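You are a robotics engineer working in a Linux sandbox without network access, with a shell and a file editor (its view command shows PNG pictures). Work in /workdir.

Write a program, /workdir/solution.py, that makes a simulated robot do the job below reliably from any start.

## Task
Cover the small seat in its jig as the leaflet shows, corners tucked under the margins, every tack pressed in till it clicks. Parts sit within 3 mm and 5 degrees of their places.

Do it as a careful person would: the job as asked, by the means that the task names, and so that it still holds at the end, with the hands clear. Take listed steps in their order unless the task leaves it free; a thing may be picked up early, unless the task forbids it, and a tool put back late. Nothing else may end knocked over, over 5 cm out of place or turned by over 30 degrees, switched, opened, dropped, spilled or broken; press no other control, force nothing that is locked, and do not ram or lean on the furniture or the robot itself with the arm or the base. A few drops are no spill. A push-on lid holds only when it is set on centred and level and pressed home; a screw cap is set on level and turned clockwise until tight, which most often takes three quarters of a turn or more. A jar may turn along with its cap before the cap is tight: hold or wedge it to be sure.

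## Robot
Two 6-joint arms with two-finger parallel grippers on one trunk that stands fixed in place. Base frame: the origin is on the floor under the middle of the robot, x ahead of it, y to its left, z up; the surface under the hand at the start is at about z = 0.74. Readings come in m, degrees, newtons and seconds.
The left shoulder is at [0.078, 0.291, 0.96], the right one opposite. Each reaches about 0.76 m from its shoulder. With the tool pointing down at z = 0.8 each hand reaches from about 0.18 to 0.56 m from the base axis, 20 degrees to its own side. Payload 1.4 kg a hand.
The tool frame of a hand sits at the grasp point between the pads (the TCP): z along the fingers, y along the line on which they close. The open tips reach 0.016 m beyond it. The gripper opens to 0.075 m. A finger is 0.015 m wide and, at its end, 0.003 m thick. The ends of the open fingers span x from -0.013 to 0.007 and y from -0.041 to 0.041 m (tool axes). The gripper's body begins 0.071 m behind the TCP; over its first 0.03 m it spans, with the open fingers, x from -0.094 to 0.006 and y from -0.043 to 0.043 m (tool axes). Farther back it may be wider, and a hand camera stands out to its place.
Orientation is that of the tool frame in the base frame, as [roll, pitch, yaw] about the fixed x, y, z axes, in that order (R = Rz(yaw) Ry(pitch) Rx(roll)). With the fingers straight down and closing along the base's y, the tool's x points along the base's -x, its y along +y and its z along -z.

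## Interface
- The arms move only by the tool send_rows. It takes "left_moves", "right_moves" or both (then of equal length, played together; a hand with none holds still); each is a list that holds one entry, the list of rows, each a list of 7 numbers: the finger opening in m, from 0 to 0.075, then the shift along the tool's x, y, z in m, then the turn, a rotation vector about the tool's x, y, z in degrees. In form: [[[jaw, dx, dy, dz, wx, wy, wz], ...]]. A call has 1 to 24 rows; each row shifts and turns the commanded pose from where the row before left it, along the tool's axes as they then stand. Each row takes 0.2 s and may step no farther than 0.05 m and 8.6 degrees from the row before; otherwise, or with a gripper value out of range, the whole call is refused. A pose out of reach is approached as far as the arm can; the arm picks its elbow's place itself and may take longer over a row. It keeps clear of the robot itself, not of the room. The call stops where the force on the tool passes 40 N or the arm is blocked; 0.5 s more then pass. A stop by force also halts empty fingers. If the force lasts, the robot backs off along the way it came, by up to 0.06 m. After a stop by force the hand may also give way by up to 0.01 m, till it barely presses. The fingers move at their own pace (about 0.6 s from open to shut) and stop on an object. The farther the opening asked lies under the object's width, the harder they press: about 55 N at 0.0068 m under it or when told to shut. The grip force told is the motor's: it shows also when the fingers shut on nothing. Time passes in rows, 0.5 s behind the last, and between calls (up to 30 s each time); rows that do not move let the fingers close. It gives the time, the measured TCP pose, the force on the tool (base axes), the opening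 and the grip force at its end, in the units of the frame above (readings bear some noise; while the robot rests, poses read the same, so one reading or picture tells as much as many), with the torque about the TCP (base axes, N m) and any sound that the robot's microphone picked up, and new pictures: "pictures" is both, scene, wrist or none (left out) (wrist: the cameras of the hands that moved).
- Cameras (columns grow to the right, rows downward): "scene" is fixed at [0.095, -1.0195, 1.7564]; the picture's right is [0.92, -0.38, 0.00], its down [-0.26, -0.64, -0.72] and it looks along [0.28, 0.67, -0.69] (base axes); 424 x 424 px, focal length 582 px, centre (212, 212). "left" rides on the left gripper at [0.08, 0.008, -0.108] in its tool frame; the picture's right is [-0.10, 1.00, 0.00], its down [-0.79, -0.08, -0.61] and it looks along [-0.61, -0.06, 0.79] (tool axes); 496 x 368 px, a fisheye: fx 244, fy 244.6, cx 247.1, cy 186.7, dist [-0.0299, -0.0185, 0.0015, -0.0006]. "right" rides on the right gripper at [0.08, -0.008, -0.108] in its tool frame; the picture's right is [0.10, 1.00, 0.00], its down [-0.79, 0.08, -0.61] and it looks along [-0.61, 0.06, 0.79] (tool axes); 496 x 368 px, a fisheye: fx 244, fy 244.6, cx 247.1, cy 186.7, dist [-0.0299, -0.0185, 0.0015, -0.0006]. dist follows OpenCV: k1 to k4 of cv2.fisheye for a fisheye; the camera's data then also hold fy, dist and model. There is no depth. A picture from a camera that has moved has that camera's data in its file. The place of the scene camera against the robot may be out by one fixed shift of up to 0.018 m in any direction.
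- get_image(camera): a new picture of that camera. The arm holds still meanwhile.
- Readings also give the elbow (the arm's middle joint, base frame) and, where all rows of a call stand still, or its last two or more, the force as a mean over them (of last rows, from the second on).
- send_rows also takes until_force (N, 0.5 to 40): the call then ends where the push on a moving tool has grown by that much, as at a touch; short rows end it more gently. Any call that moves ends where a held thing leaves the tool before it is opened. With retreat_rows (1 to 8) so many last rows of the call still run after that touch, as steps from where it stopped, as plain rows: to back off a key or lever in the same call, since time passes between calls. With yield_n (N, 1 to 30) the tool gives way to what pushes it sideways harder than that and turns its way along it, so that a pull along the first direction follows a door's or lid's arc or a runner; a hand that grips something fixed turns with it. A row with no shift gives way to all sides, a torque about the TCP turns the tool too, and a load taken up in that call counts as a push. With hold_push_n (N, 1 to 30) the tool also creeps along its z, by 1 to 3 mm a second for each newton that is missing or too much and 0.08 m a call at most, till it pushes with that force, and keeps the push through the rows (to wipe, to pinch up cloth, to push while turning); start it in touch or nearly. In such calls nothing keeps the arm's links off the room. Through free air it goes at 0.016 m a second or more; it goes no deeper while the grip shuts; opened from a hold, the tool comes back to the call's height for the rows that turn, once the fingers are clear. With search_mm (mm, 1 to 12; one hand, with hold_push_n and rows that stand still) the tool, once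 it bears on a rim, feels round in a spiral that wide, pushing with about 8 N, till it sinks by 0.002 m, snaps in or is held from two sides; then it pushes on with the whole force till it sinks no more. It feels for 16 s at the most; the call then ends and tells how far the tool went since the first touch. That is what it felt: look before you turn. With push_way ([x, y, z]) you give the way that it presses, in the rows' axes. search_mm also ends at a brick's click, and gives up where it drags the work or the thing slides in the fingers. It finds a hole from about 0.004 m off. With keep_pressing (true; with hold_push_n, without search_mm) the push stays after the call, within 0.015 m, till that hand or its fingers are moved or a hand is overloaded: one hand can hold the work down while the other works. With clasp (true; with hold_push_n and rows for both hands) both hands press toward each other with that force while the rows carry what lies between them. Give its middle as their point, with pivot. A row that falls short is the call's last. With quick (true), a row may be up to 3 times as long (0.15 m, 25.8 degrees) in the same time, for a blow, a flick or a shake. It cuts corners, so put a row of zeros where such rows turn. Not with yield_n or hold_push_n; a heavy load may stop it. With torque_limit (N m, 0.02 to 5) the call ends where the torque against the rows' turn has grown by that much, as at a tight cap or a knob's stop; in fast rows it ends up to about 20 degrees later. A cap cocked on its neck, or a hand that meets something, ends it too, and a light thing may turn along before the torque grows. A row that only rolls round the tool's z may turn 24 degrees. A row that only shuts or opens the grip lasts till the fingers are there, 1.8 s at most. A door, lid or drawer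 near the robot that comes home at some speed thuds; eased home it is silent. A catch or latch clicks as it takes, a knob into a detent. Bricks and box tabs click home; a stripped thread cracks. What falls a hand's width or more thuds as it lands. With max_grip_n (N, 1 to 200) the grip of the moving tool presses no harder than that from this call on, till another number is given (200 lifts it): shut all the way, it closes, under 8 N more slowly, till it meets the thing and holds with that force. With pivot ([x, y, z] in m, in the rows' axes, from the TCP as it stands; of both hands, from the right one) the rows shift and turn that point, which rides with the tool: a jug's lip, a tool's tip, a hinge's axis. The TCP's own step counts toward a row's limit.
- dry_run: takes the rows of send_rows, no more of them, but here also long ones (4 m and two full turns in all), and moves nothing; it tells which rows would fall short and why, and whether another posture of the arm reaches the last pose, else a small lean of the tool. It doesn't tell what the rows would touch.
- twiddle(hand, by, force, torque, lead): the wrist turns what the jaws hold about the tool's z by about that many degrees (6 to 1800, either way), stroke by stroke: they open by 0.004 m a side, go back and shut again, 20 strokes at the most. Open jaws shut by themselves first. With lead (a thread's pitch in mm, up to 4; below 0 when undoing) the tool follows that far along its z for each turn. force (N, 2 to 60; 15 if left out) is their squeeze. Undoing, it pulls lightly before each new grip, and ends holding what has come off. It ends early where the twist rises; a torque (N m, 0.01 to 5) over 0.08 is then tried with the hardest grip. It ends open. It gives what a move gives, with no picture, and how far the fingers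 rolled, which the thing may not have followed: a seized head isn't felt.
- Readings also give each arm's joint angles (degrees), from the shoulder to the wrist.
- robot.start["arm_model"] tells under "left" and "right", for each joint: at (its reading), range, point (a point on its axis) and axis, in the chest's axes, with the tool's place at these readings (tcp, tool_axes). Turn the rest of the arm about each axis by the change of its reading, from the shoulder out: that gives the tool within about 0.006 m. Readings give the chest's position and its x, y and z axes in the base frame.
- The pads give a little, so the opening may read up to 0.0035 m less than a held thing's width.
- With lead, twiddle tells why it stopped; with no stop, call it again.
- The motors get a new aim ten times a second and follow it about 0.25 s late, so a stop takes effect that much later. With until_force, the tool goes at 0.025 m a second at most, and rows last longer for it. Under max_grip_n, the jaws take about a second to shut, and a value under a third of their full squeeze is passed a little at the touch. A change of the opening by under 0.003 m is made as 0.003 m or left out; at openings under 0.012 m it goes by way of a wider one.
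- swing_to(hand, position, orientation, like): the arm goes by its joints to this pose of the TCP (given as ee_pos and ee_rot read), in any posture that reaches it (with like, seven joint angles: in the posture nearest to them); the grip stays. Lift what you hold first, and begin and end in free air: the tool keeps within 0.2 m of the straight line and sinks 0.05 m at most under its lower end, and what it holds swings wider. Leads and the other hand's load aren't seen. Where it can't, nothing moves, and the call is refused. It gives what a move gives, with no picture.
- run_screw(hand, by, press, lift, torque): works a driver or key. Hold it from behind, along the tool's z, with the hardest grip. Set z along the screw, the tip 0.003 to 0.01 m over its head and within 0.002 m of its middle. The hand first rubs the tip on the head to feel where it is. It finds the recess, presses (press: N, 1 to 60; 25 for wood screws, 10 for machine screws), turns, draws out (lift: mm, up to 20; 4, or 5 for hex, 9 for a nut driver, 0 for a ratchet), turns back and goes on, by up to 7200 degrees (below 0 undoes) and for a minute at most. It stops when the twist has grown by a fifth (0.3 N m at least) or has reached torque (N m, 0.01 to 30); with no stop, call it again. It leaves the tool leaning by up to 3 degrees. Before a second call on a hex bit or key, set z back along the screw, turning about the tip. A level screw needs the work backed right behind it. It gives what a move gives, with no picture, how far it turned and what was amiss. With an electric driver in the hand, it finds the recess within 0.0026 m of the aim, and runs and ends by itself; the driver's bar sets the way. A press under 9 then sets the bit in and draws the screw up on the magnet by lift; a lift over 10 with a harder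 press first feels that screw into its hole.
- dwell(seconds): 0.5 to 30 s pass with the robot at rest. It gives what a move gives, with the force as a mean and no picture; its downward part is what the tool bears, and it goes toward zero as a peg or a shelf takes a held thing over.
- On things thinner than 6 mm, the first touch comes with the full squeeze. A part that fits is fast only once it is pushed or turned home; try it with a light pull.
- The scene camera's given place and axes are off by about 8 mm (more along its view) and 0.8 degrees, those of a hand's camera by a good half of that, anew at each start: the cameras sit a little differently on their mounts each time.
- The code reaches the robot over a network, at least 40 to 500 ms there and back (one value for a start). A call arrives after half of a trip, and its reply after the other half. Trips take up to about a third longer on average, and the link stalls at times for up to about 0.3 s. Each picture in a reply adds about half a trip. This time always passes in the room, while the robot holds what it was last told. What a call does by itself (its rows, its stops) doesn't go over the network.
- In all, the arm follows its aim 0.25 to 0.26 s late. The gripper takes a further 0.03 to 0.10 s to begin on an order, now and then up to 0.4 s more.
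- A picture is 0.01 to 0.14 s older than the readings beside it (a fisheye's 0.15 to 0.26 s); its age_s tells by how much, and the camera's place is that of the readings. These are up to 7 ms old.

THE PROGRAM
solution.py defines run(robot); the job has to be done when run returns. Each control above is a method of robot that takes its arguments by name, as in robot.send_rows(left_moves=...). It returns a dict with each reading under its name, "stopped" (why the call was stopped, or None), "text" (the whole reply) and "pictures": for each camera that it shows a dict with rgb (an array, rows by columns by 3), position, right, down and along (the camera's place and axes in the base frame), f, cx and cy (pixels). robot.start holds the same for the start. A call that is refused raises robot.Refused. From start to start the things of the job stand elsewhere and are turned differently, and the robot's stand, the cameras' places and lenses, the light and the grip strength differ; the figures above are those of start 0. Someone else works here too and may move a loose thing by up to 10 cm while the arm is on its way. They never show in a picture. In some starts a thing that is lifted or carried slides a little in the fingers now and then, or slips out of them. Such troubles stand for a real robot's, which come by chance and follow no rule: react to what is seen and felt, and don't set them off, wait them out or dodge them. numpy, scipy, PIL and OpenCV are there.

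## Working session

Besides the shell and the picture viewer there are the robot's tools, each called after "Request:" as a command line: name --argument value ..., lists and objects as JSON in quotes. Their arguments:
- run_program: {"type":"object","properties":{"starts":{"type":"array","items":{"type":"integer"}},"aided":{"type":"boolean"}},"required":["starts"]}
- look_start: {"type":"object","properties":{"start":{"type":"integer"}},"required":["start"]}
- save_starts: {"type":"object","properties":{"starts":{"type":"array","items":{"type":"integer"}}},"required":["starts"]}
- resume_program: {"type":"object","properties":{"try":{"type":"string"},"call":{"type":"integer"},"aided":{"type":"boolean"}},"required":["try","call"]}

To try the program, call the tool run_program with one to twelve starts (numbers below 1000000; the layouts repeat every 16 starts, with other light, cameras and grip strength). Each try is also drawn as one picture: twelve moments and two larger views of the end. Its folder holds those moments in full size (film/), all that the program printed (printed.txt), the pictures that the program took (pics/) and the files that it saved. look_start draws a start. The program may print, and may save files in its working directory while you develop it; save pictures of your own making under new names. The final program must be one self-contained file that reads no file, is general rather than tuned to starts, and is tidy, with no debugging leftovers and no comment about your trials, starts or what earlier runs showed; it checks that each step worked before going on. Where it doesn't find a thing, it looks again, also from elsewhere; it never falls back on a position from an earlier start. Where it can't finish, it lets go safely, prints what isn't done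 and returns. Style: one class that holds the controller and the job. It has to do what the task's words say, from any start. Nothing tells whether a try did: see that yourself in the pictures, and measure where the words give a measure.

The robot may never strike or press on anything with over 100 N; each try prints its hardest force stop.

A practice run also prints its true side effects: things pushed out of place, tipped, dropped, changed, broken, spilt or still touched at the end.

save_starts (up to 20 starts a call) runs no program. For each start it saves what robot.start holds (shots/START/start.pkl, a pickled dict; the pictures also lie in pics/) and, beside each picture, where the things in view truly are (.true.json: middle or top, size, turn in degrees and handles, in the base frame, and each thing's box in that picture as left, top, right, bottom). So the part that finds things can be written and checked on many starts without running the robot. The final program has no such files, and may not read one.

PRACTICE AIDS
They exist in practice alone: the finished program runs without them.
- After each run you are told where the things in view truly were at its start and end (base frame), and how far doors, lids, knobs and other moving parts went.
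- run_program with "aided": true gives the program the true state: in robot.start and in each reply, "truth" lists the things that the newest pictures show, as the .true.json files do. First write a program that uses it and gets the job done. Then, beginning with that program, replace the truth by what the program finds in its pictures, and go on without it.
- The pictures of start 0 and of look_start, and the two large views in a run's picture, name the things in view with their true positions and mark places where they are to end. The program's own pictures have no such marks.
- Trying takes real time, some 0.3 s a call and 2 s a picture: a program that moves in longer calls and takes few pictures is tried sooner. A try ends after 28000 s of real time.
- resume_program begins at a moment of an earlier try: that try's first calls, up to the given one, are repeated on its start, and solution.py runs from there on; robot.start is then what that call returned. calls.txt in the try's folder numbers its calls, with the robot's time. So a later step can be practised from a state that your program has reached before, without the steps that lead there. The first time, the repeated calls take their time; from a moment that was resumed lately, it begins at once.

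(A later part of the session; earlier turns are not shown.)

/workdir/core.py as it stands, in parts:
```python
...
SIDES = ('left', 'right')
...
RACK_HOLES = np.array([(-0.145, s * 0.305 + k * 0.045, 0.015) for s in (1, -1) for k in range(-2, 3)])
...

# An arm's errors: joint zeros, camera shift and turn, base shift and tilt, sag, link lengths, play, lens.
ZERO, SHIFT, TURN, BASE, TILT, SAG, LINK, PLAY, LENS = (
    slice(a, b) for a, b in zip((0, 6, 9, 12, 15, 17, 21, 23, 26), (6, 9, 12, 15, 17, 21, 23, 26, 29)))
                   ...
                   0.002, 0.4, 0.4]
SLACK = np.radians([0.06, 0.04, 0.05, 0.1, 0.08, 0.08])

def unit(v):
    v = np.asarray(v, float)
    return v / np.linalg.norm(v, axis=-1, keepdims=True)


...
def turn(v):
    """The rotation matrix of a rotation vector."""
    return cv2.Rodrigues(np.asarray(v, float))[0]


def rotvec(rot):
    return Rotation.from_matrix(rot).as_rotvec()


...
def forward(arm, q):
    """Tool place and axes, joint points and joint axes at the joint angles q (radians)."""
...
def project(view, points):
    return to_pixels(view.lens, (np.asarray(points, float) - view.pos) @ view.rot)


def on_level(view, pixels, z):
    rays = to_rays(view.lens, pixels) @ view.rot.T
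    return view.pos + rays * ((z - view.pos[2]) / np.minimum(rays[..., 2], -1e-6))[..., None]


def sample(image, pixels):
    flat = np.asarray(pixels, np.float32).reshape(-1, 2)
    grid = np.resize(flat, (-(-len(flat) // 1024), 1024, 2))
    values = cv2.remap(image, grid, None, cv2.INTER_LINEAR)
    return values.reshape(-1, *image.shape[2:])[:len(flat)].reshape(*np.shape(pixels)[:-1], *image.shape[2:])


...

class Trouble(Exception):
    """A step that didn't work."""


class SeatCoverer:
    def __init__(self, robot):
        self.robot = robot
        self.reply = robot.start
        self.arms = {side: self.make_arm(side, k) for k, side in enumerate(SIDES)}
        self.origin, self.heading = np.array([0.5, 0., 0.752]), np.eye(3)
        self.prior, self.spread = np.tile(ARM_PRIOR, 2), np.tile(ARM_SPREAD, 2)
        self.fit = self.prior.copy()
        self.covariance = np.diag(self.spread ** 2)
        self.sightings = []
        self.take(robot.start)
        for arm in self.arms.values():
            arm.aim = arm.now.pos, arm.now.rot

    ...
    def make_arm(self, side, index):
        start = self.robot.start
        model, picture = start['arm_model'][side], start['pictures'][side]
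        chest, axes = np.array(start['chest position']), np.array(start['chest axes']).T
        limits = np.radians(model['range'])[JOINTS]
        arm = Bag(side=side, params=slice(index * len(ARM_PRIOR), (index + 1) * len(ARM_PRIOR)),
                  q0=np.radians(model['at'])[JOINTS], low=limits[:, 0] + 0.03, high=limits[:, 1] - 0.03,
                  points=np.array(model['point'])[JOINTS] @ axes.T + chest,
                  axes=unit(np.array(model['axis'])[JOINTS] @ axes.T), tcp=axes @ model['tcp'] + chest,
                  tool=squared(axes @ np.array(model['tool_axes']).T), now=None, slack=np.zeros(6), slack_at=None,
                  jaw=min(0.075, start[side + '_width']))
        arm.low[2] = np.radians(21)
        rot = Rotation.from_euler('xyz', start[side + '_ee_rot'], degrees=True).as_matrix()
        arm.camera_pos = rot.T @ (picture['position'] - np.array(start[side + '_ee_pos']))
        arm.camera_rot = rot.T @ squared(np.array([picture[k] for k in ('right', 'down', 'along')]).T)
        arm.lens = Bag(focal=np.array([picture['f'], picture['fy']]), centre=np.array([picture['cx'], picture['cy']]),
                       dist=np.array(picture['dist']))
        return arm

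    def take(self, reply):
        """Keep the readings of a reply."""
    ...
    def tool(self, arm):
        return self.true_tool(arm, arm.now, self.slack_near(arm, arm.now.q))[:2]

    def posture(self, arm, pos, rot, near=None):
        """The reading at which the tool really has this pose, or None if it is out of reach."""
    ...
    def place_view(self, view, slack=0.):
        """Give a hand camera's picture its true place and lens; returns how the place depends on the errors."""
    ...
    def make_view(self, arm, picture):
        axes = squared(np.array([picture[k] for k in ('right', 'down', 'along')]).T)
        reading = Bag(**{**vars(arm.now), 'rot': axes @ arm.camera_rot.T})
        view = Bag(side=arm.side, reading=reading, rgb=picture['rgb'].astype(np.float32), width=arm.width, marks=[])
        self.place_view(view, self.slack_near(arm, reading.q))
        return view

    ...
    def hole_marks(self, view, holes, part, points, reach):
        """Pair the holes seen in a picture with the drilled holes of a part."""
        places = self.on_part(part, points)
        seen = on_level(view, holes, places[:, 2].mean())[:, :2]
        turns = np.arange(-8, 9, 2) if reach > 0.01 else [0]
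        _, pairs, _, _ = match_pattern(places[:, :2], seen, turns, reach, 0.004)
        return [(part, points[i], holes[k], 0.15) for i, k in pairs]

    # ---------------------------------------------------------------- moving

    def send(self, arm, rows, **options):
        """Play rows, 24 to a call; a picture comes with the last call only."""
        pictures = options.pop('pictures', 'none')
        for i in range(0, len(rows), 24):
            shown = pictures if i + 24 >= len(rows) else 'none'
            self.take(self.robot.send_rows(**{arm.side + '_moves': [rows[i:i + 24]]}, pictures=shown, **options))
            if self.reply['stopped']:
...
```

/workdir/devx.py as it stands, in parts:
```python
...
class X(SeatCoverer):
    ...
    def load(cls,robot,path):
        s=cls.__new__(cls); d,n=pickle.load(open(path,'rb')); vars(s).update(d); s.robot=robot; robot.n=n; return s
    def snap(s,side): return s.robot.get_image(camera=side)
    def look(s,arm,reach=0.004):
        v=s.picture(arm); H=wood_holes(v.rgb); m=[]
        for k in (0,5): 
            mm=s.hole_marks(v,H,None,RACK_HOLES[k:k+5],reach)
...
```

```bash
cd /workdir; cat > t7.py <<'E'
import pickle,cv2,numpy as np,json,glob
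from devx import *
class F: pass
J={0:(0.51,-0.08),15:(0.51,-0.08),1:(0.56,-0.03),13:(0.56,-0.03),2:(0.51,-0.03),5:(0.51,-0.03),9:(0.51,-0.03),11:(0.51,-0.03),3:(0.51,-0.13),12:(0.51,-0.13),4:(0.51,-0.18),6:(0.46,-0.03),7:(0.46,-0.08),8:(0.46,-0.08),10:(0.46,-0.08),14:(0.46,0.02)}
for k in range(16):
    r=F(); r.start=pickle.load(open(f'shots/{k}/start.pkl','rb')); s=X(r); s.origin=np.array([*J[k],0.752])
    line=f'{k:2d}'
    for side in SIDES:
        v=s.make_view(s.arms[side],r.start['pictures'][side]); im=cv2.blur(v.rgb,(3,3))
        R,G,B=im.transpose(2,0,1)
        mat=(G>1.1*R)&(G>1.03*B)&(G>25)&(B>0.85*R); wood=(R>1.15*G)&(G>1.25*B)&(R>90); tab=(B>1.2*R)&(B>1.15*G)&(B>50)
        f=lambda m:(lambda c:'%3d %5.2f %5.2f'%(c[1],np.log(c[0]/c[1]),np.log(c[2]/c[1])))(np.median(im[m],0)) if m.sum()>200 else ' '*15
        line+=f' | {f(mat)} ; {f(wood)} ; {f(tab)}; n{np.std((v.rgb-cv2.medianBlur(v.rgb,3))[mat]):.1f}'
    print(line)
v=pickle.load(open('v/views14.pkl','rb'))[2]
np.set_printoptions(linewidth=250)
for c in range(3): print(v.rgb[36:64:2,308:336:2,c].astype(int))
E
python3 t7.py
```

```text
 0 |  92 -0.20 -0.14 ; 131  0.19 -0.37 ; 117 -0.08  0.17; n1.8 |  76 -0.18 -0.19 ; 113  0.23 -0.43 ;                ; n1.1
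 1 |  73 -0.19 -0.15 ; 108  0.21 -0.39 ; 104 -0.07  0.15; n1.9 |  72 -0.20 -0.16 ; 111  0.19 -0.39 ;  80 -0.09  0.15; n2.5
 2 | 107 -0.13 -0.18 ; 126  0.27 -0.35 ;                ; n2.2 | 101 -0.14 -0.21 ; 138  0.29 -0.41 ;                ; n1.4
 3 |  90 -0.19 -0.16 ; 133  0.20 -0.38 ; 111 -0.07  0.15; n1.4 |  88 -0.17 -0.15 ; 125  0.23 -0.39 ; 116 -0.05  0.16; n1.2
 4 | 101 -0.18 -0.16 ; 145  0.20 -0.38 ; 129 -0.06  0.14; n1.7 |  79 -0.17 -0.19 ; 118  0.22 -0.43 ;                ; n1.3
 5 |  96 -0.20 -0.12 ; 131  0.19 -0.36 ; 121 -0.08  0.16; n2.0 |  87 -0.24 -0.12 ; 122  0.17 -0.36 ;  94 -0.11  0.17; n1.5
 6 |  94 -0.22 -0.09 ; 135  0.20 -0.35 ; 114 -0.08  0.22; n1.7 |  81 -0.22 -0.08 ; 118  0.18 -0.31 ;  85 -0.10  0.22; n1.2
 7 |  81 -0.21 -0.17 ; 124  0.18 -0.41 ; 102 -0.08  0.14; n0.8 |  81 -0.21 -0.14 ; 123  0.18 -0.39 ;  93 -0.09  0.15; n2.0
 8 |  88 -0.18 -0.14 ; 129  0.20 -0.37 ; 122 -0.07  0.16; n0.9 |  83 -0.21 -0.15 ; 124  0.19 -0.39 ; 100 -0.09  0.15; n2.1
 9 | 104 -0.18 -0.17 ; 140  0.20 -0.39 ;                ; n2.1 | 126 -0.13 -0.20 ; 164  0.27 -0.43 ;                ; n1.6
10 |  96 -0.23 -0.12 ; 134  0.17 -0.37 ; 123 -0.11  0.17; n1.9 |  90 -0.27 -0.09 ; 119  0.17 -0.35 ;  96 -0.13  0.19; n2.1
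11 | 116 -0.18 -0.13 ; 144  0.22 -0.36 ; 148 -0.06  0.15; n2.0 | 101 -0.20 -0.15 ; 143  0.17 -0.37 ; 111 -0.08  0.15; n1.2
12 |  91 -0.22 -0.14 ; 130  0.17 -0.38 ; 131 -0.10  0.15; n1.0 |  98 -0.18 -0.19 ; 145  0.20 -0.43 ;                ; n2.0
13 |  93 -0.13 -0.18 ; 127  0.25 -0.39 ;                ; n1.7 |  83 -0.13 -0.16 ; 125  0.25 -0.39 ;                ; n2.0
14 |  86 -0.19 -0.13 ; 129  0.19 -0.36 ; 116 -0.07  0.16; n1.4 |  80 -0.20 -0.13 ; 119  0.21 -0.38 ;  93 -0.08  0.16; n1.8
15 | 110 -0.23 -0.14 ; 146  0.17 -0.38 ; 145 -0.11  0.15; n2.0 |  77 -0.27 -0.15 ; 115  0.16 -0.43 ; 101 -0.14  0.15; n1.8
[[ 47  45  40  44  49  53  47  47  51  75  77  76  78  79]
 [ 38  39  41  39  30  23  20  23  24  41  82  77  76  79]
 [ 35  36  30  25  23  26  28  29  46  56  60  76  76  77]
 [ 34  30  23  23  29  29  35  69  89  65  51  74  74  75]
 [ 32  23  24  27  34  52  67  92 104  79  59  56  77  73]
 [ 33  24  28  35  45  51  58  74 103  96  69  51  71  72]
 [ 34  36  24  31  38  45  53  63  87 107  85  64  69  69]
 [ 38  44  33  27  35  41  50  58  69  96  82  61  60  62]
 [ 56  53  53  25  29  37  44  47  95 199  52  58  58  58]
 [ 67  63  53  48  31  35  45  46  59 209  89  58  58  57]
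 [ 69  64  58  54  51  50  47  51  52  97 196  55  55  58]
 [ 69  68  65  58  55  50  46  53  58  61 152 107  54  55]
 [ 70  71  68  66  64  63  63  61  62  56  79 133  54  58]
 [ 68  71  70  69  71  69  68  66  63  67  64  77  56  59]]
[[ 57  55  49  54  57  60  54  53  58  85  90  90  91  92]
 [ 45  46  47  43  33  24  18  21  21  41  91  90  91  93]
 [ 43  41  32  23  21  22  24  22  39  49  61  88  89  90]
 [ 39  31  20  20  23  23  30  64  82  56  45  81  88  90]
 [ 36  22  19  21  28  45  60  84  98  70  50  54  86  87]
 [ 36  22  21  29  35  43  48  68  97  90  59  47  79  84]
 [ 40  37  20  25  30  36  44  55  81 100  80  66  79  83]
 [ 44  50  33  20  27  33  40  49  62  92  85  71  72  74]
 [ 66  61  58  22  24  30  37  41  93 201  60  69  70  70]
 [ 78  72  63  53  34  35  47  51  63 214  95  69  70  69]
 [ 81  75  70  62  61  59  57  62  58 102 201  64  68  70]
 [ 81  81  76  69  65  61  59  65  69  66 155 115  67  69]
 [ 84  83  81  78  77  75  77  75  75  66  84 137  66  71]
 [ 82  84  83  83  84  82  82  80  79  81  74  87  70  73]]
[[ 50  48  43  47  50  53  47  46  51  77  80  80  82  82]
 [ 40  41  42  40  27  19  13  16  15  33  82  81  80  82]
 [ 37  35  28  18  17  17  19  18  34  41  54  79  80  81]
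 [ 33  26  16  16  20  19  25  59  78  50  38  73  78  79]
 [ 31  17  15  17  23  41  55  82  93  66  44  46  77  77]
 [ 32  17  18  23  31  37  43  63  94  87  53  39  70  76]
 [ 34  32  16  19  25  31  38  50  77  97  74  59  70  73]
 [ 38  44  28  16  22  27  35  43  59  90  79  63  64  66]
 [ 57  55  53  17  19  25  31  35  90 199  55  61  62  61]
 [ 69  66  55  45  28  30  41  44  60 211  91  61  62  61]
 [ 73  67  62  55  54  53  50  55  54 100 199  60  60  62]
 [ 72  71  68  61  58  53  51  58  63  62 154 112  59  60]
 [ 75  74  72  70  68  66  68  67  68  59  81 134  59  62]
 [ 73  75  73  73  73  71  72  71  70  73  67  81  63  65]]
```

```bash
cd /workdir; cat > t8.py <<'E'
import pickle,cv2,numpy as np
from devx import *
class F: pass
s=X.load(F(),'runs/009_start14/end.pkl'); a=s.arms['right']; print(s.fit[a.params][SHIFT])
vs=pickle.load(open('runs/009_start14/views.pkl','rb'))
log=pickle.load(open('runs/009_start14/log.pkl','rb'))
pics=[r['pictures']['right']['rgb'] for n,k,r in log if 'right' in r.get('pictures',{})][-5:]
ims=[]
for v,rgb in zip(vs,pics):
    s.place_view(v); K=4
    im=cv2.resize((255*(rgb[130:300,150:350]/255)**0.6).astype(np.uint8),None,fx=K,fy=K,interpolation=cv2.INTER_CUBIC)
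    for sg in (1,-1):
        for P,c in (([(0.004,0,0.016),(0.005,0,-0.05)],(255,0,0)),([(0.004,0,0.016),(0.004,0.003,0.016),(0.004,0.003,0.008),(0.004,0.006,0),(0.005,0.014,-0.015),(0.005,0.025,-0.03),(0.005,0.03,-0.045)],(0,255,0)),([(-0.009,0,0.014),(-0.092,0,-0.051)],(0,128,255))):
            P=np.array(P); P[:,1]=sg*(P[:,1]+v.width/2)
            u=(project(v,v.tool_pos+P@v.tool_rot.T)-[150,130]+0.5)*K-0.5
            cv2.polylines(im,[u.round().astype(np.int32)],False,c,1)
    ims.append(im)
cv2.imwrite('v/a.png',np.hstack([ims[0],ims[4]])[...,::-1])
E
python3 t8.py
```

```text
[-0.0024 -0.0044 -0.0029]
```

View /workdir/v/a.png

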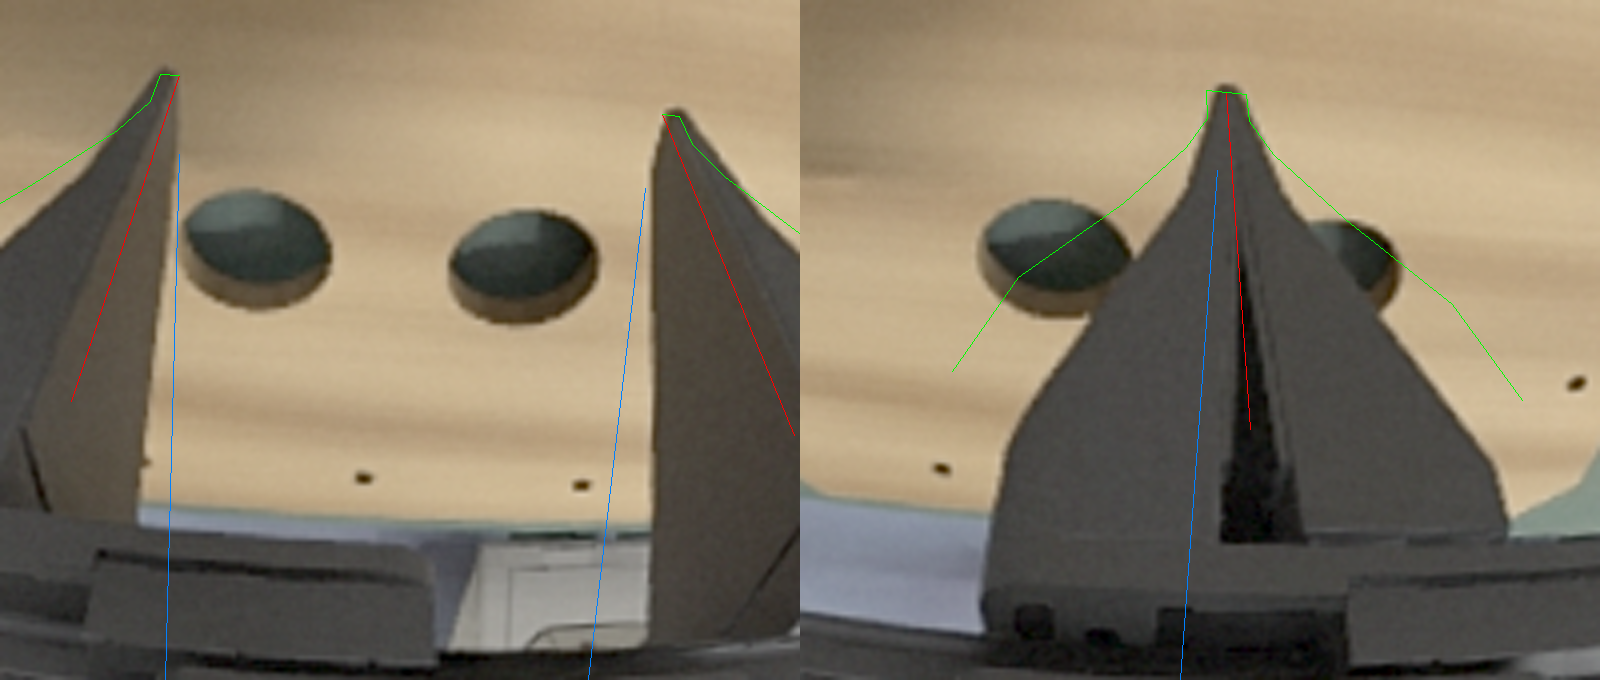

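```bash
cd /workdir; cp core.py old_core1.py; python3 - <<'E'
src=open('core.py').read()
# ---- constants
src=src.replace('''# An arm's errors:''','''FINGER_HOLES = np.array([(0., 0.029, 0.), (0., -0.029, 0.)])
TABLE, TABLE_EDGE, MAT_FRONT, MAT_SIDE = -0.012, -0.236, -0.21, 0.44
FIXTURES = [(TABLE_EDGE, 1, -1, 1, -1, TABLE), (MAT_FRONT, 0.15, -MAT_SIDE, MAT_SIDE, -1, 0),
            (-0.157, -0.133, 0.1925, 0.4175, -1, 0.015), (-0.157, -0.133, -0.4175, -0.1925, -1, 0.015),
            (0.16, 1, -0.22, 0.22, -1, 0.06), (0.185, 1, -0.22, 0.22, -1, 0.14), (0.22, 1, -0.22, 0.22, -1, 0.32)]
HEAD_RADIUS, HEAD_HALF, PIN_RADIUS, PIN_END = 0.008, 0.004, 0.0018, 0.018

# A finger's outline in the tool's axes: x, z and its thickness there.
FINGER = np.array([(0.006, -0.051, 0.023), (0.006, -0.03, 0.014), (0.006, -0.015, 0.008), (0.006, 0., 0.005),
                   (0.006, 0.008, 0.0035), (0.006, 0.0145, 0.003), (0.002, 0.0165, 0.0025), (-0.004, 0.0165, 0.0025),
                   (-0.009, 0.014, 0.003), (-0.018, 0.007, 0.004), (-0.03, -0.002, 0.006), (-0.045, -0.014, 0.009),
                   (-0.06, -0.026, 0.013), (-0.076, -0.038, 0.018), (-0.092, -0.051, 0.023)])
# Balls (x, y, z, radius) that cover the rest of the hand: the rail, the motor, the wrist and the camera.
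HAND = np.array([(x, y, -0.08, 0.02) for x in (-0.012, -0.044, -0.078) for y in (-0.032, 0, 0.032)]
                + [(-0.044, 0, -0.125, 0.036), (-0.044, 0, -0.19, 0.055), (0.086, 0, -0.117, 0.012)]
                + [(x, 0, -0.12, 0.008) for x in (0.01, 0.035, 0.06)])

# An arm's errors:''')
src=src.replace('''SLACK = np''','''STIFFNESS = np.array([80., 80., 80., 10., 10., 10.])
SLACK = np''')
src=src.replace('''class Trouble(Exception):''','''def ramp(values, low, high):
    return np.clip((values - low) / (high - low), 0, 1)


def hand_balls(jaw):
    """The hand as balls (x, y, z, radius) in the tool's axes."""
    x, z, thickness = FINGER.T
    return np.vstack([np.c_[x, side * (jaw / 2 + part * thickness), z, 0 * z] for side in (1, -1) for part in (0, 1)]
                     + [HAND])


def box_gaps(points, boxes):
    """Distances from points to boxes (x, x, y, y, z, z); below zero inside."""
    outside = np.maximum(boxes[:, 0::2] - points[:, None], points[:, None] - boxes[:, 1::2])
    return np.linalg.norm(np.maximum(outside, 0), axis=-1) + np.minimum(outside.max(-1), 0)


def tack_axis(yaw, rise):
    yaw, rise = np.radians(yaw), np.radians(rise)
    return np.stack([np.cos(yaw) * np.cos(rise), np.sin(yaw) * np.cos(rise), np.sin(rise) + 0 * yaw], -1)


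def tack_match(patch, heads, axes):
    """How much of a patch each tack pose (the head's middle, the way of the pin) explains; about 1 at best."""
    offsets = heads - patch.eye
    scale = (patch.distance / (offsets @ patch.ray))[:, None]
    spots = (patch.grid[None] - (offsets @ patch.plane.T * scale)[:, None]) / scale[..., None]
    flat = axes @ patch.plane.T + 1e-9
    side_on, facing = np.linalg.norm(flat, axis=1)[:, None], -(axes @ patch.ray)[:, None]
    flat = flat / side_on
    along = spots[..., 0] * flat[:, :1] + spots[..., 1] * flat[:, 1:]
    across = np.abs(spots[..., 1] * flat[:, :1] - spots[..., 0] * flat[:, 1:])
    bulge = np.abs(facing) * np.sqrt(np.maximum(HEAD_RADIUS ** 2 - across ** 2, 0))
    head = ramp(np.maximum(across - HEAD_RADIUS, np.abs(along) - HEAD_HALF * side_on - bulge), 0.0007, -0.0007)
    nearest = np.clip(along, HEAD_HALF * side_on, (PIN_END - PIN_RADIUS) * side_on)
    pin = ramp(np.hypot(along - nearest, across) - PIN_RADIUS, 0.0007, -0.0007)
    pin = pin * (1 - head * (facing < 0))
    return (head * (1 - pin)) @ patch.head + pin @ patch.pin


class Trouble(Exception):''')
i=src.index('    # ---------------------------------------------------------------- moving')
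src=src[:i]+'''    def hand_mask(self, view):
        """The pixels that the arm's own hand leaves free."""
        free = np.zeros(view.rgb.shape[:2], np.uint8)
        cv2.circle(free, tuple(int(v) for v in view.lens.centre), 255, 1, -1)
        x, z, thickness = FINGER.T
        for side in (1, -1):
            edges = [np.c_[x, side * (view.width / 2 + y), z] for y in (0 * x - 0.0005, thickness + 0.0005)]
            for k in range(7):
                slab = np.vstack([edge[[k, k + 1, -k - 1, -k - 2]] for edge in edges])
                pixels = project(view, view.tool_pos + slab @ view.tool_rot.T)
                cv2.fillConvexPoly(free, cv2.convexHull(pixels.round().astype(np.int32)), 0)
        free[int(view.lens.centre[1]) + 75:, 110:385] = 0
        return cv2.erode(free, np.ones((3, 3)))

    def tint(self, view):
        """Work out, pixel by pixel, what looks like a tack's head and what like its pin."""
        if hasattr(view, 'head'):
            return
        rgb = cv2.GaussianBlur(view.rgb, (0, 0), 0.7)
        red, green, blue = rgb[::3, ::3].reshape(-1, 3).T
        mat = (green > 1.08 * red) & (green > 1.03 * blue) & (green > 35) & (blue > 0.85 * red)
        arm = self.arms[view.side]
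        if mat.sum() > 1500:
            arm.mat = np.median(np.c_[red, green, blue][mat], 0)
        red, green, blue = (rgb * MAT_COLOUR / arm.mat + 3).transpose(2, 0, 1)
        plain = ramp(np.log(red / np.maximum(green, blue)), -0.15, -0.03)
        wood = ramp(np.log(red / blue), 0.36, 0.5) * ramp(red, 35, 55)
        pale = ramp(blue - cv2.morphologyEx(blue, cv2.MORPH_OPEN, np.ones((9, 9))), 12, 50)
        view.head = plain * (1 - wood) * ramp(green, 125, 100)
        view.pin = pale * (1 - wood)
        rows, columns = np.mgrid[:rgb.shape[0]:4, :rgb.shape[1]:4]
        ground = on_level(view, np.stack([columns, rows], -1) + 1.5, TABLE)[..., 0].astype(np.float32)
        view.on_table = cv2.resize(np.clip(ground, -1, 1), rgb.shape[1::-1]) > TABLE_EDGE + 0.002
        view.free = self.hand_mask(view)

    def patch(self, view, point):
        """The surroundings of a point as the camera faces them, weighted for tack_match."""
        self.tint(view)
        ray = unit(point - view.pos)
        across = unit(np.cross(ray, view.rot[:, 1]))
        patch = Bag(eye=view.pos, ray=ray, distance=np.linalg.norm(point - view.pos),
                    plane=np.array([across, np.cross(ray, across)]))
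        grid = np.mgrid[-0.024:0.0241:0.001, -0.024:0.0241:0.001].reshape(2, -1).T
        patch.grid = grid[np.linalg.norm(grid, axis=1) < 0.024]
        pixels = project(view, point + patch.grid @ patch.plane)
        head, pin, free, on_table = (sample(layer.astype(np.float32), pixels)
                                     for layer in (view.head, view.pin, view.free, view.on_table))
        patch.head = free * np.minimum(2 * head - 1, on_table) / 180
        patch.pin = free * (2 * pin + 0.6 * head - 0.7) / 120
        patch.seen = free[np.linalg.norm(patch.grid, axis=1) < 0.01].mean()
        return patch

    def spot_tacks(self, view):
        """The pixels at the middles of blobs that may be the heads of tacks."""
        self.tint(view)
        blobs = ((view.head > 0.5) & view.on_table & (view.free > 0)).astype(np.uint8)
        blobs = cv2.morphologyEx(blobs, cv2.MORPH_OPEN, cv2.getStructuringElement(cv2.MORPH_ELLIPSE, (4, 4)))
        _, _, boxes, middles = cv2.connectedComponentsWithStats(blobs)
        found = []
        for box, middle in zip(boxes[1:], middles[1:]):
            place = on_level(view, middle - 0.5, 0.004)
            size = np.linalg.norm(place - view.pos) / view.lens.focal[0]
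            if size < 0.0014 and 3e-5 < box[4] * size ** 2 < 5e-4 and max(box[2:4]) * size < 0.035:
                found.append(middle - 0.5)
        return found

    def fit_tack(self, views, pixel):
        """The tack at a pixel of the first view that best explains all views: resting on the mat, table or a rack."""
        best = None
        for ground in (0., TABLE, RACK_HOLES[0, 2] + 0.002):
            start = on_level(views[0], pixel, ground + 0.006)
            inside = min(start[0] - MAT_FRONT, MAT_SIDE - abs(start[1]))
            in_rack = np.linalg.norm(RACK_HOLES[:, :2] - start[:2], axis=1).min() < 0.007
            if not (inside > -0.006 if ground == 0 else inside < 0.003 if ground < 0 else in_rack):
                continue
            patches = [self.patch(view, start) for view in views]
            patches = [patch for patch in patches if patch.seen > 0.3]
            if not patches:
                continue

            def place(poses):
                rise = np.radians(poses[:, 3])
                height = ground + HEAD_RADIUS * np.abs(np.cos(rise)) + HEAD_HALF * np.abs(np.sin(rise))
                ray = patches[0].ray
                heads = start + np.c_[poses[:, :2], 0 * rise] + np.outer((height - start[2]) / ray[2], ray)
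                return heads, tack_axis(poses[:, 2], poses[:, 3])

            def rate(poses):
                return sum(tack_match(patch, *place(poses)) for patch in patches) / len(patches)

            kinds = [[(0, 0, 0, -90)]] if ground > 0 else [[(0, 0, yaw, 0) for yaw in range(0, 360, 15)], [(0, 0, 0, 90)]]
            for poses in kinds:
                poses = np.array(poses, float)
                pose = poses[rate(poses).argmax()]
                steps = np.diag([0.002, 0.002, 10, 10])[:2 if pose[3] else 4 if ground < 0 else 3]
                for _ in range(16):
                    poses = pose + np.vstack([0 * pose, steps, -steps])
                    poses[:, 3] = pose[3] if len(steps) < 4 else np.clip(poses[:, 3], 0, 40)
                    scores = rate(poses)
                    pose, steps = poses[scores.argmax()], steps * (0.5 if scores.argmax() == 0 else 1)
                    if steps[0, 0] < 0.0001:
                        break
                if best is None or scores.max() > best.score:
                    heads, axes = place(pose[None])
                    best = Bag(head=heads[0], axis=axes[0], ground=ground, score=scores.max())
        return best

    # ---------------------------------------------------------------- keeping clear

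    def obstacles(self):
        front, top = self.heading.T[0] @ ([0.175, 0, 0] - self.origin), 0.852 - self.origin[2]
        return np.array(FIXTURES + list(self.boxes.values()) + [(-1, front, -1, 1, top - 0.055, top)])

    def clearance(self, pos, rot, jaw, but=None):
        """The least gap between the hand at a pose and anything but one tack."""
        balls = hand_balls(jaw)
        points = pos + balls[:, :3] @ rot.T
        gaps = box_gaps(points, self.obstacles()).min(1)
        others = [tack for tack in self.tacks if tack is not but]
        if others:
            middles = np.array([tack.head + k * tack.axis for k in (0, 0.012) for tack in others])
            radii = np.repeat([0.01, 0.006], len(others))
            gaps = np.minimum(gaps, (np.linalg.norm(points[:, None] - middles, axis=-1) - radii).min(1))
        return (gaps - balls[:, 3]).min()

    # ---------------------------------------------------------------- moving

    def send(self, arm, rows, rest=0, pictures='none', **options):
        """Play rows and then so many still ones, 24 to a call; a picture comes with the last call only."""
        rows = rows + [[float(arm.jaw)] + [0.] * 6] * rest
        for i in range(0, len(rows), 24):
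            shown = pictures if i + 24 >= len(rows) else 'none'
            self.take(self.robot.send_rows(**{arm.side + '_moves': [rows[i:i + 24]]}, pictures=shown, **options))
            if self.reply['stopped']:
                arm.aim = arm.now.pos, arm.now.rot
                break
        return self.reply

    def rows_to(self, arm, pos, rot, step):
        """Rows that take the arm's aim straight to a pose as the readings give it."""
        here, axes = arm.aim
        twist = rotvec(axes.T @ rot)
        count = int(max(np.linalg.norm(pos - here) / step, np.degrees(np.linalg.norm(twist)) / 8.4)) + 1
        rows = []
        for _ in range(count):
            rows.append([float(v) for v in (arm.jaw, *(axes.T @ (pos - here) / count), *np.degrees(twist / count))])
            axes = axes @ turn(twist / count)
        arm.aim = pos, rot
        return rows

    def move(self, arm, *poses, step=0.03, **options):
        """Go through poses of the jig's frame in straight lines."""
        goals = [self.posture(arm, np.asarray(pos, float), rot) for pos, rot in poses]
        if any(goal is None for goal in goals):
            raise Trouble(f'a place is out of the {arm.side} arm\\'s reach')
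        return self.send(arm, [row for goal in goals for row in self.rows_to(arm, goal.pos, goal.rot, step)], **options)

    def nudge(self, arm, shift, spin=(0, 0, 0), step=0.01, **options):
        """Shift and turn the aim by so much in the jig's frame."""
        pos, rot = arm.aim
        return self.send(arm, self.rows_to(arm, pos + self.heading @ shift, turn(self.heading @ spin) @ rot, step),
                         **options)

    def lag(self, arm):
        """How far the tool is from its aim, in the jig's axes."""
        return self.heading.T @ (arm.now.pos - arm.aim[0])

    def resync(self, arm):
        """In free air the tool follows its aim; where it is far off, the robot has cut the aim short."""
        off = np.linalg.norm(self.lag(arm)) > 0.012 or np.linalg.norm(rotvec(arm.aim[1].T @ arm.now.rot)) > 0.05
        if off:
            arm.aim = arm.now.pos, arm.now.rot
        return off

    def settle(self, arm, pos, rot, within=0.0006, tries=4):
        """In free air, take out what the soft joints left over."""
        for _ in range(tries):
            here, axes = self.tool(arm)
            if np.linalg.norm(pos - here) < within:
                break
            self.nudge(arm, 0.85 * (pos - here), 0.6 * rotvec(rot @ axes.T), rest=1)
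            self.resync(arm)
        if np.linalg.norm(pos - self.tool(arm)[0]) > within + 0.004:
            raise Trouble(f'the {arm.side} hand doesn\\'t get to its place')

    def raised(self, arm, pos, rot, level):
        """Joint angles for a pose lifted to a level, drawn in if it is out of reach there."""
        inward = unit((self.heading.T @ (arm.points[0] - self.origin) - pos) * [1, 1, 0])
        for back in (0, 0.02, 0.05, -0.03, -0.06):
            goal = self.posture(arm, np.r_[pos[:2], max(pos[2], level)] + back * inward, rot)
            if goal is not None:
                return goal.q
        return None

    def route(self, arm, pos, rot, goal):
        """Joint angles from here to a goal, by way of the lowest level at which the hand stays clear."""
        here, axes = self.tool(arm)
        offset = self.heading @ here + self.origin - arm.now.pos, self.heading @ pos + self.origin - goal.pos
        twist = (rotvec(self.heading @ axes @ arm.now.rot.T), rotvec(self.heading @ rot @ goal.rot.T))
        best = (-np.inf, None)
        for level in (-1, 0.06, 0.09, 0.125, 0.16, 0.21):
            stops = [arm.now.q, goal.q]
            if level > 0:
                if level < min(here[2], pos[2]):
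                    continue
                stops[1:1] = [self.raised(arm, p, r, level) for p, r in ((here, axes), (pos, rot)) if p[2] < level]
                if any(q is None for q in stops):
                    continue
            legs = [np.linspace(a, b, int(np.abs((b - a) * [2, 2, 1.5, 1, 1, 1]).max() / 0.13) + 2)[1:]
                    for a, b in zip(stops, stops[1:])]
            way = np.vstack([arm.now.q] + legs)
            gaps, places = [], []
            for share, q in zip(np.linspace(0, 1, len(way)), way):
                p, r = forward(arm, q)[:2]
                p = self.heading.T @ (p + (1 - share) * offset[0] + share * offset[1] - self.origin)
                r = self.heading.T @ turn((1 - share) * twist[0] + share * twist[1]) @ r
                gaps.append(self.clearance(p, r, max(arm.jaw, arm.width)))
                places.append(p)
            gone = np.r_[0, np.cumsum(np.linalg.norm(np.diff(places, axis=0), axis=1))]
            wanted = np.minimum(0.7 * gaps[0] + 0.2 * gone, 0.7 * gaps[-1] + 0.2 * (gone[-1] - gone))
            spare = (gaps - np.minimum(wanted, 0.025 + arm.reach_down))[1:-1].min(initial=1)
            if spare > best[0]:
                best = (spare, legs)
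            if spare > -0.001:
                break
        return best[1]

    def travel(self, arm, pos, rot, jaw=None, **options):
        """Go to a pose in free air, by the joints and over whatever is in the way."""
        self.resync(arm)
        pos = np.asarray(pos, float)
        goal = self.posture(arm, pos, rot)
        if goal is None:
            raise Trouble(f'a place is out of the {arm.side} arm\\'s reach')
        arm.jaw = arm.jaw if jaw is None else jaw
        rows = []
        for leg in self.route(arm, pos, rot, goal):
            for q in leg:
                rows += self.rows_to(arm, *forward(arm, q)[:2], 0.048)
            rows.append([float(arm.jaw)] + [0.] * 6)
        self.send(arm, rows, **options)
        if self.resync(arm) or self.reply['stopped']:
            raise Trouble(f'the {arm.side} arm was stopped on its way')
        return self.reply

    def grip(self, arm, jaw, force=None, **options):
        arm.jaw = jaw
        if force is not None:
            options['max_grip_n'] = force
        self.send(arm, [], rest=1 if force is None else 4, **options)
        return arm.width

    def press(self, arm, point, force, rows=5, **options):
        """Lean on a point with a force: put the aim where the soft joints give just that."""
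        q = arm.now.q
        pos, _, points, axes = forward(arm, q)
        lever = pos + self.heading @ (point - self.tool(arm)[0]) - points
        bend = np.cross(axes, lever) @ (self.heading @ force) / STIFFNESS
        return self.send(arm, self.rows_to(arm, *forward(arm, q + bend)[:2], 0.02), **options)

    def picture(self, arm):
        """The hand's picture from the last call, or a new one."""
        if arm.side not in self.reply.get('pictures', {}) or self.reply is self.robot.start:
            self.send(arm, [], rest=1, pictures='wrist')
        return self.make_view(arm, self.reply['pictures'][arm.side])
'''
src=src.replace('''        self.sightings = []
''','''        self.sightings, self.tacks = [], []
        self.boxes = {'seat': (-0.12, 0.12, -0.145, 0.145, -1, 0.076), 'foam': (-0.07, 0.12, 0.185, 0.425, -1, 0.039),
                      'ply': (-0.07, 0.12, -0.425, -0.185, -1, 0.017)}
''')
src=src.replace('''jaw=min(0.075, start[side + '_width']))''','''jaw=min(0.075, start[side + '_width']), mat=MAT_COLOUR, reach_down=0.)''')
src=src.replace('''HEAD_RADIUS, HEAD''','''MAT_COLOUR = np.array([74., 90., 78.], np.float32)
HEAD_RADIUS, HEAD''',1)
open('core.py','w').write(src)
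d=open('devx.py').read()
d=d.replace("s.robot=robot; robot.n=n; return s","""s.robot=robot; robot.n=n
        if not hasattr(s,'tacks'):
            s.tacks=[]; s.boxes={'seat': (-0.12, 0.12, -0.145, 0.145, -1, 0.076), 'foam': (-0.07, 0.12, 0.185, 0.425, -1, 0.039),'ply': (-0.07, 0.12, -0.425, -0.185, -1, 0.017)}
            for a in s.arms.values(): a.mat=MAT_COLOUR; a.reach_down=0.
        return s""")
d+='''
def draw_tacks(s,views,found,name,K=3):
    ims=[]
    for v,ts in zip(views,found):
        for t in ts:
            c=project(v,t.head); x,y=int(c[0]),int(c[1]); r=30
            im=cv2.getRectSubPix(v.rgb,(2*r+1,2*r+1),(x,y)); im=cv2.resize((255*(im/255)**0.7).astype(np.uint8),None,fx=K,fy=K,interpolation=cv2.INTER_CUBIC)
            e1=unit(np.cross(t.axis,[0.3,0.2,1])); e2=np.cross(t.axis,e1); A=np.linspace(0,2*np.pi,24)[:,None]
            f=lambda P:((project(v,P)-[x-r,y-r]+0.5)*K-0.5).round().astype(np.int32)
            for k in (-1,1):
                for u in f(t.head+k*HEAD_HALF*t.axis+HEAD_RADIUS*(np.cos(A)*e1+np.sin(A)*e2)): cv2.circle(im,tuple(map(int,u)),0,(255,0,0))
            cv2.polylines(im,[f(t.head+np.outer([HEAD_HALF,PIN_END],t.axis))],False,(255,0,0))
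            cv2.putText(im,'%.2f %d %d %d'%(t.score,*(t.head*1000).round()),(0,10),0,0.4,(255,255,0)); ims.append(im)
    while len(ims)%10: ims.append(0*ims[0])
    cv2.imwrite(name,np.vstack([np.hstack(ims[i:i+10]) for i in range(0,len(ims),10)])[...,::-1])
'''
open('devx.py','w').write(d)
E
cat > t9.py <<'E'
import pickle,cv2,numpy as np,time
from devx import *
class F: pass
s=X.load(F(),'runs/008_start14/surveyed.pkl')
views=pickle.load(open('v/views14.pkl','rb'))
views=[views[i] for i in (0,1,2,5,6,8,9,10,13)]
t0=time.time(); found=[]
for v in views:
    ts=[s.fit_tack([v],p) for p in s.spot_tacks(v) if on_level(v,p,0)[0]<-0.04]
    found.append([t for t in ts if t is not None])
print(time.time()-t0,sum(map(len,found)))
draw_tacks(s,views,found,'v/a.png')
v=views[6]; cv2.imwrite('v/b.png',np.dstack([v.pin*255,v.free*v.on_table*80,v.head*255]))
E
python3 t9.py
```

```text
0.6976513862609863 38[ WARN:0@1.417] global loadsave.cpp:1063 imwrite_ Unsupported depth image for selected encoder is fallbacked to CV_8U.
```

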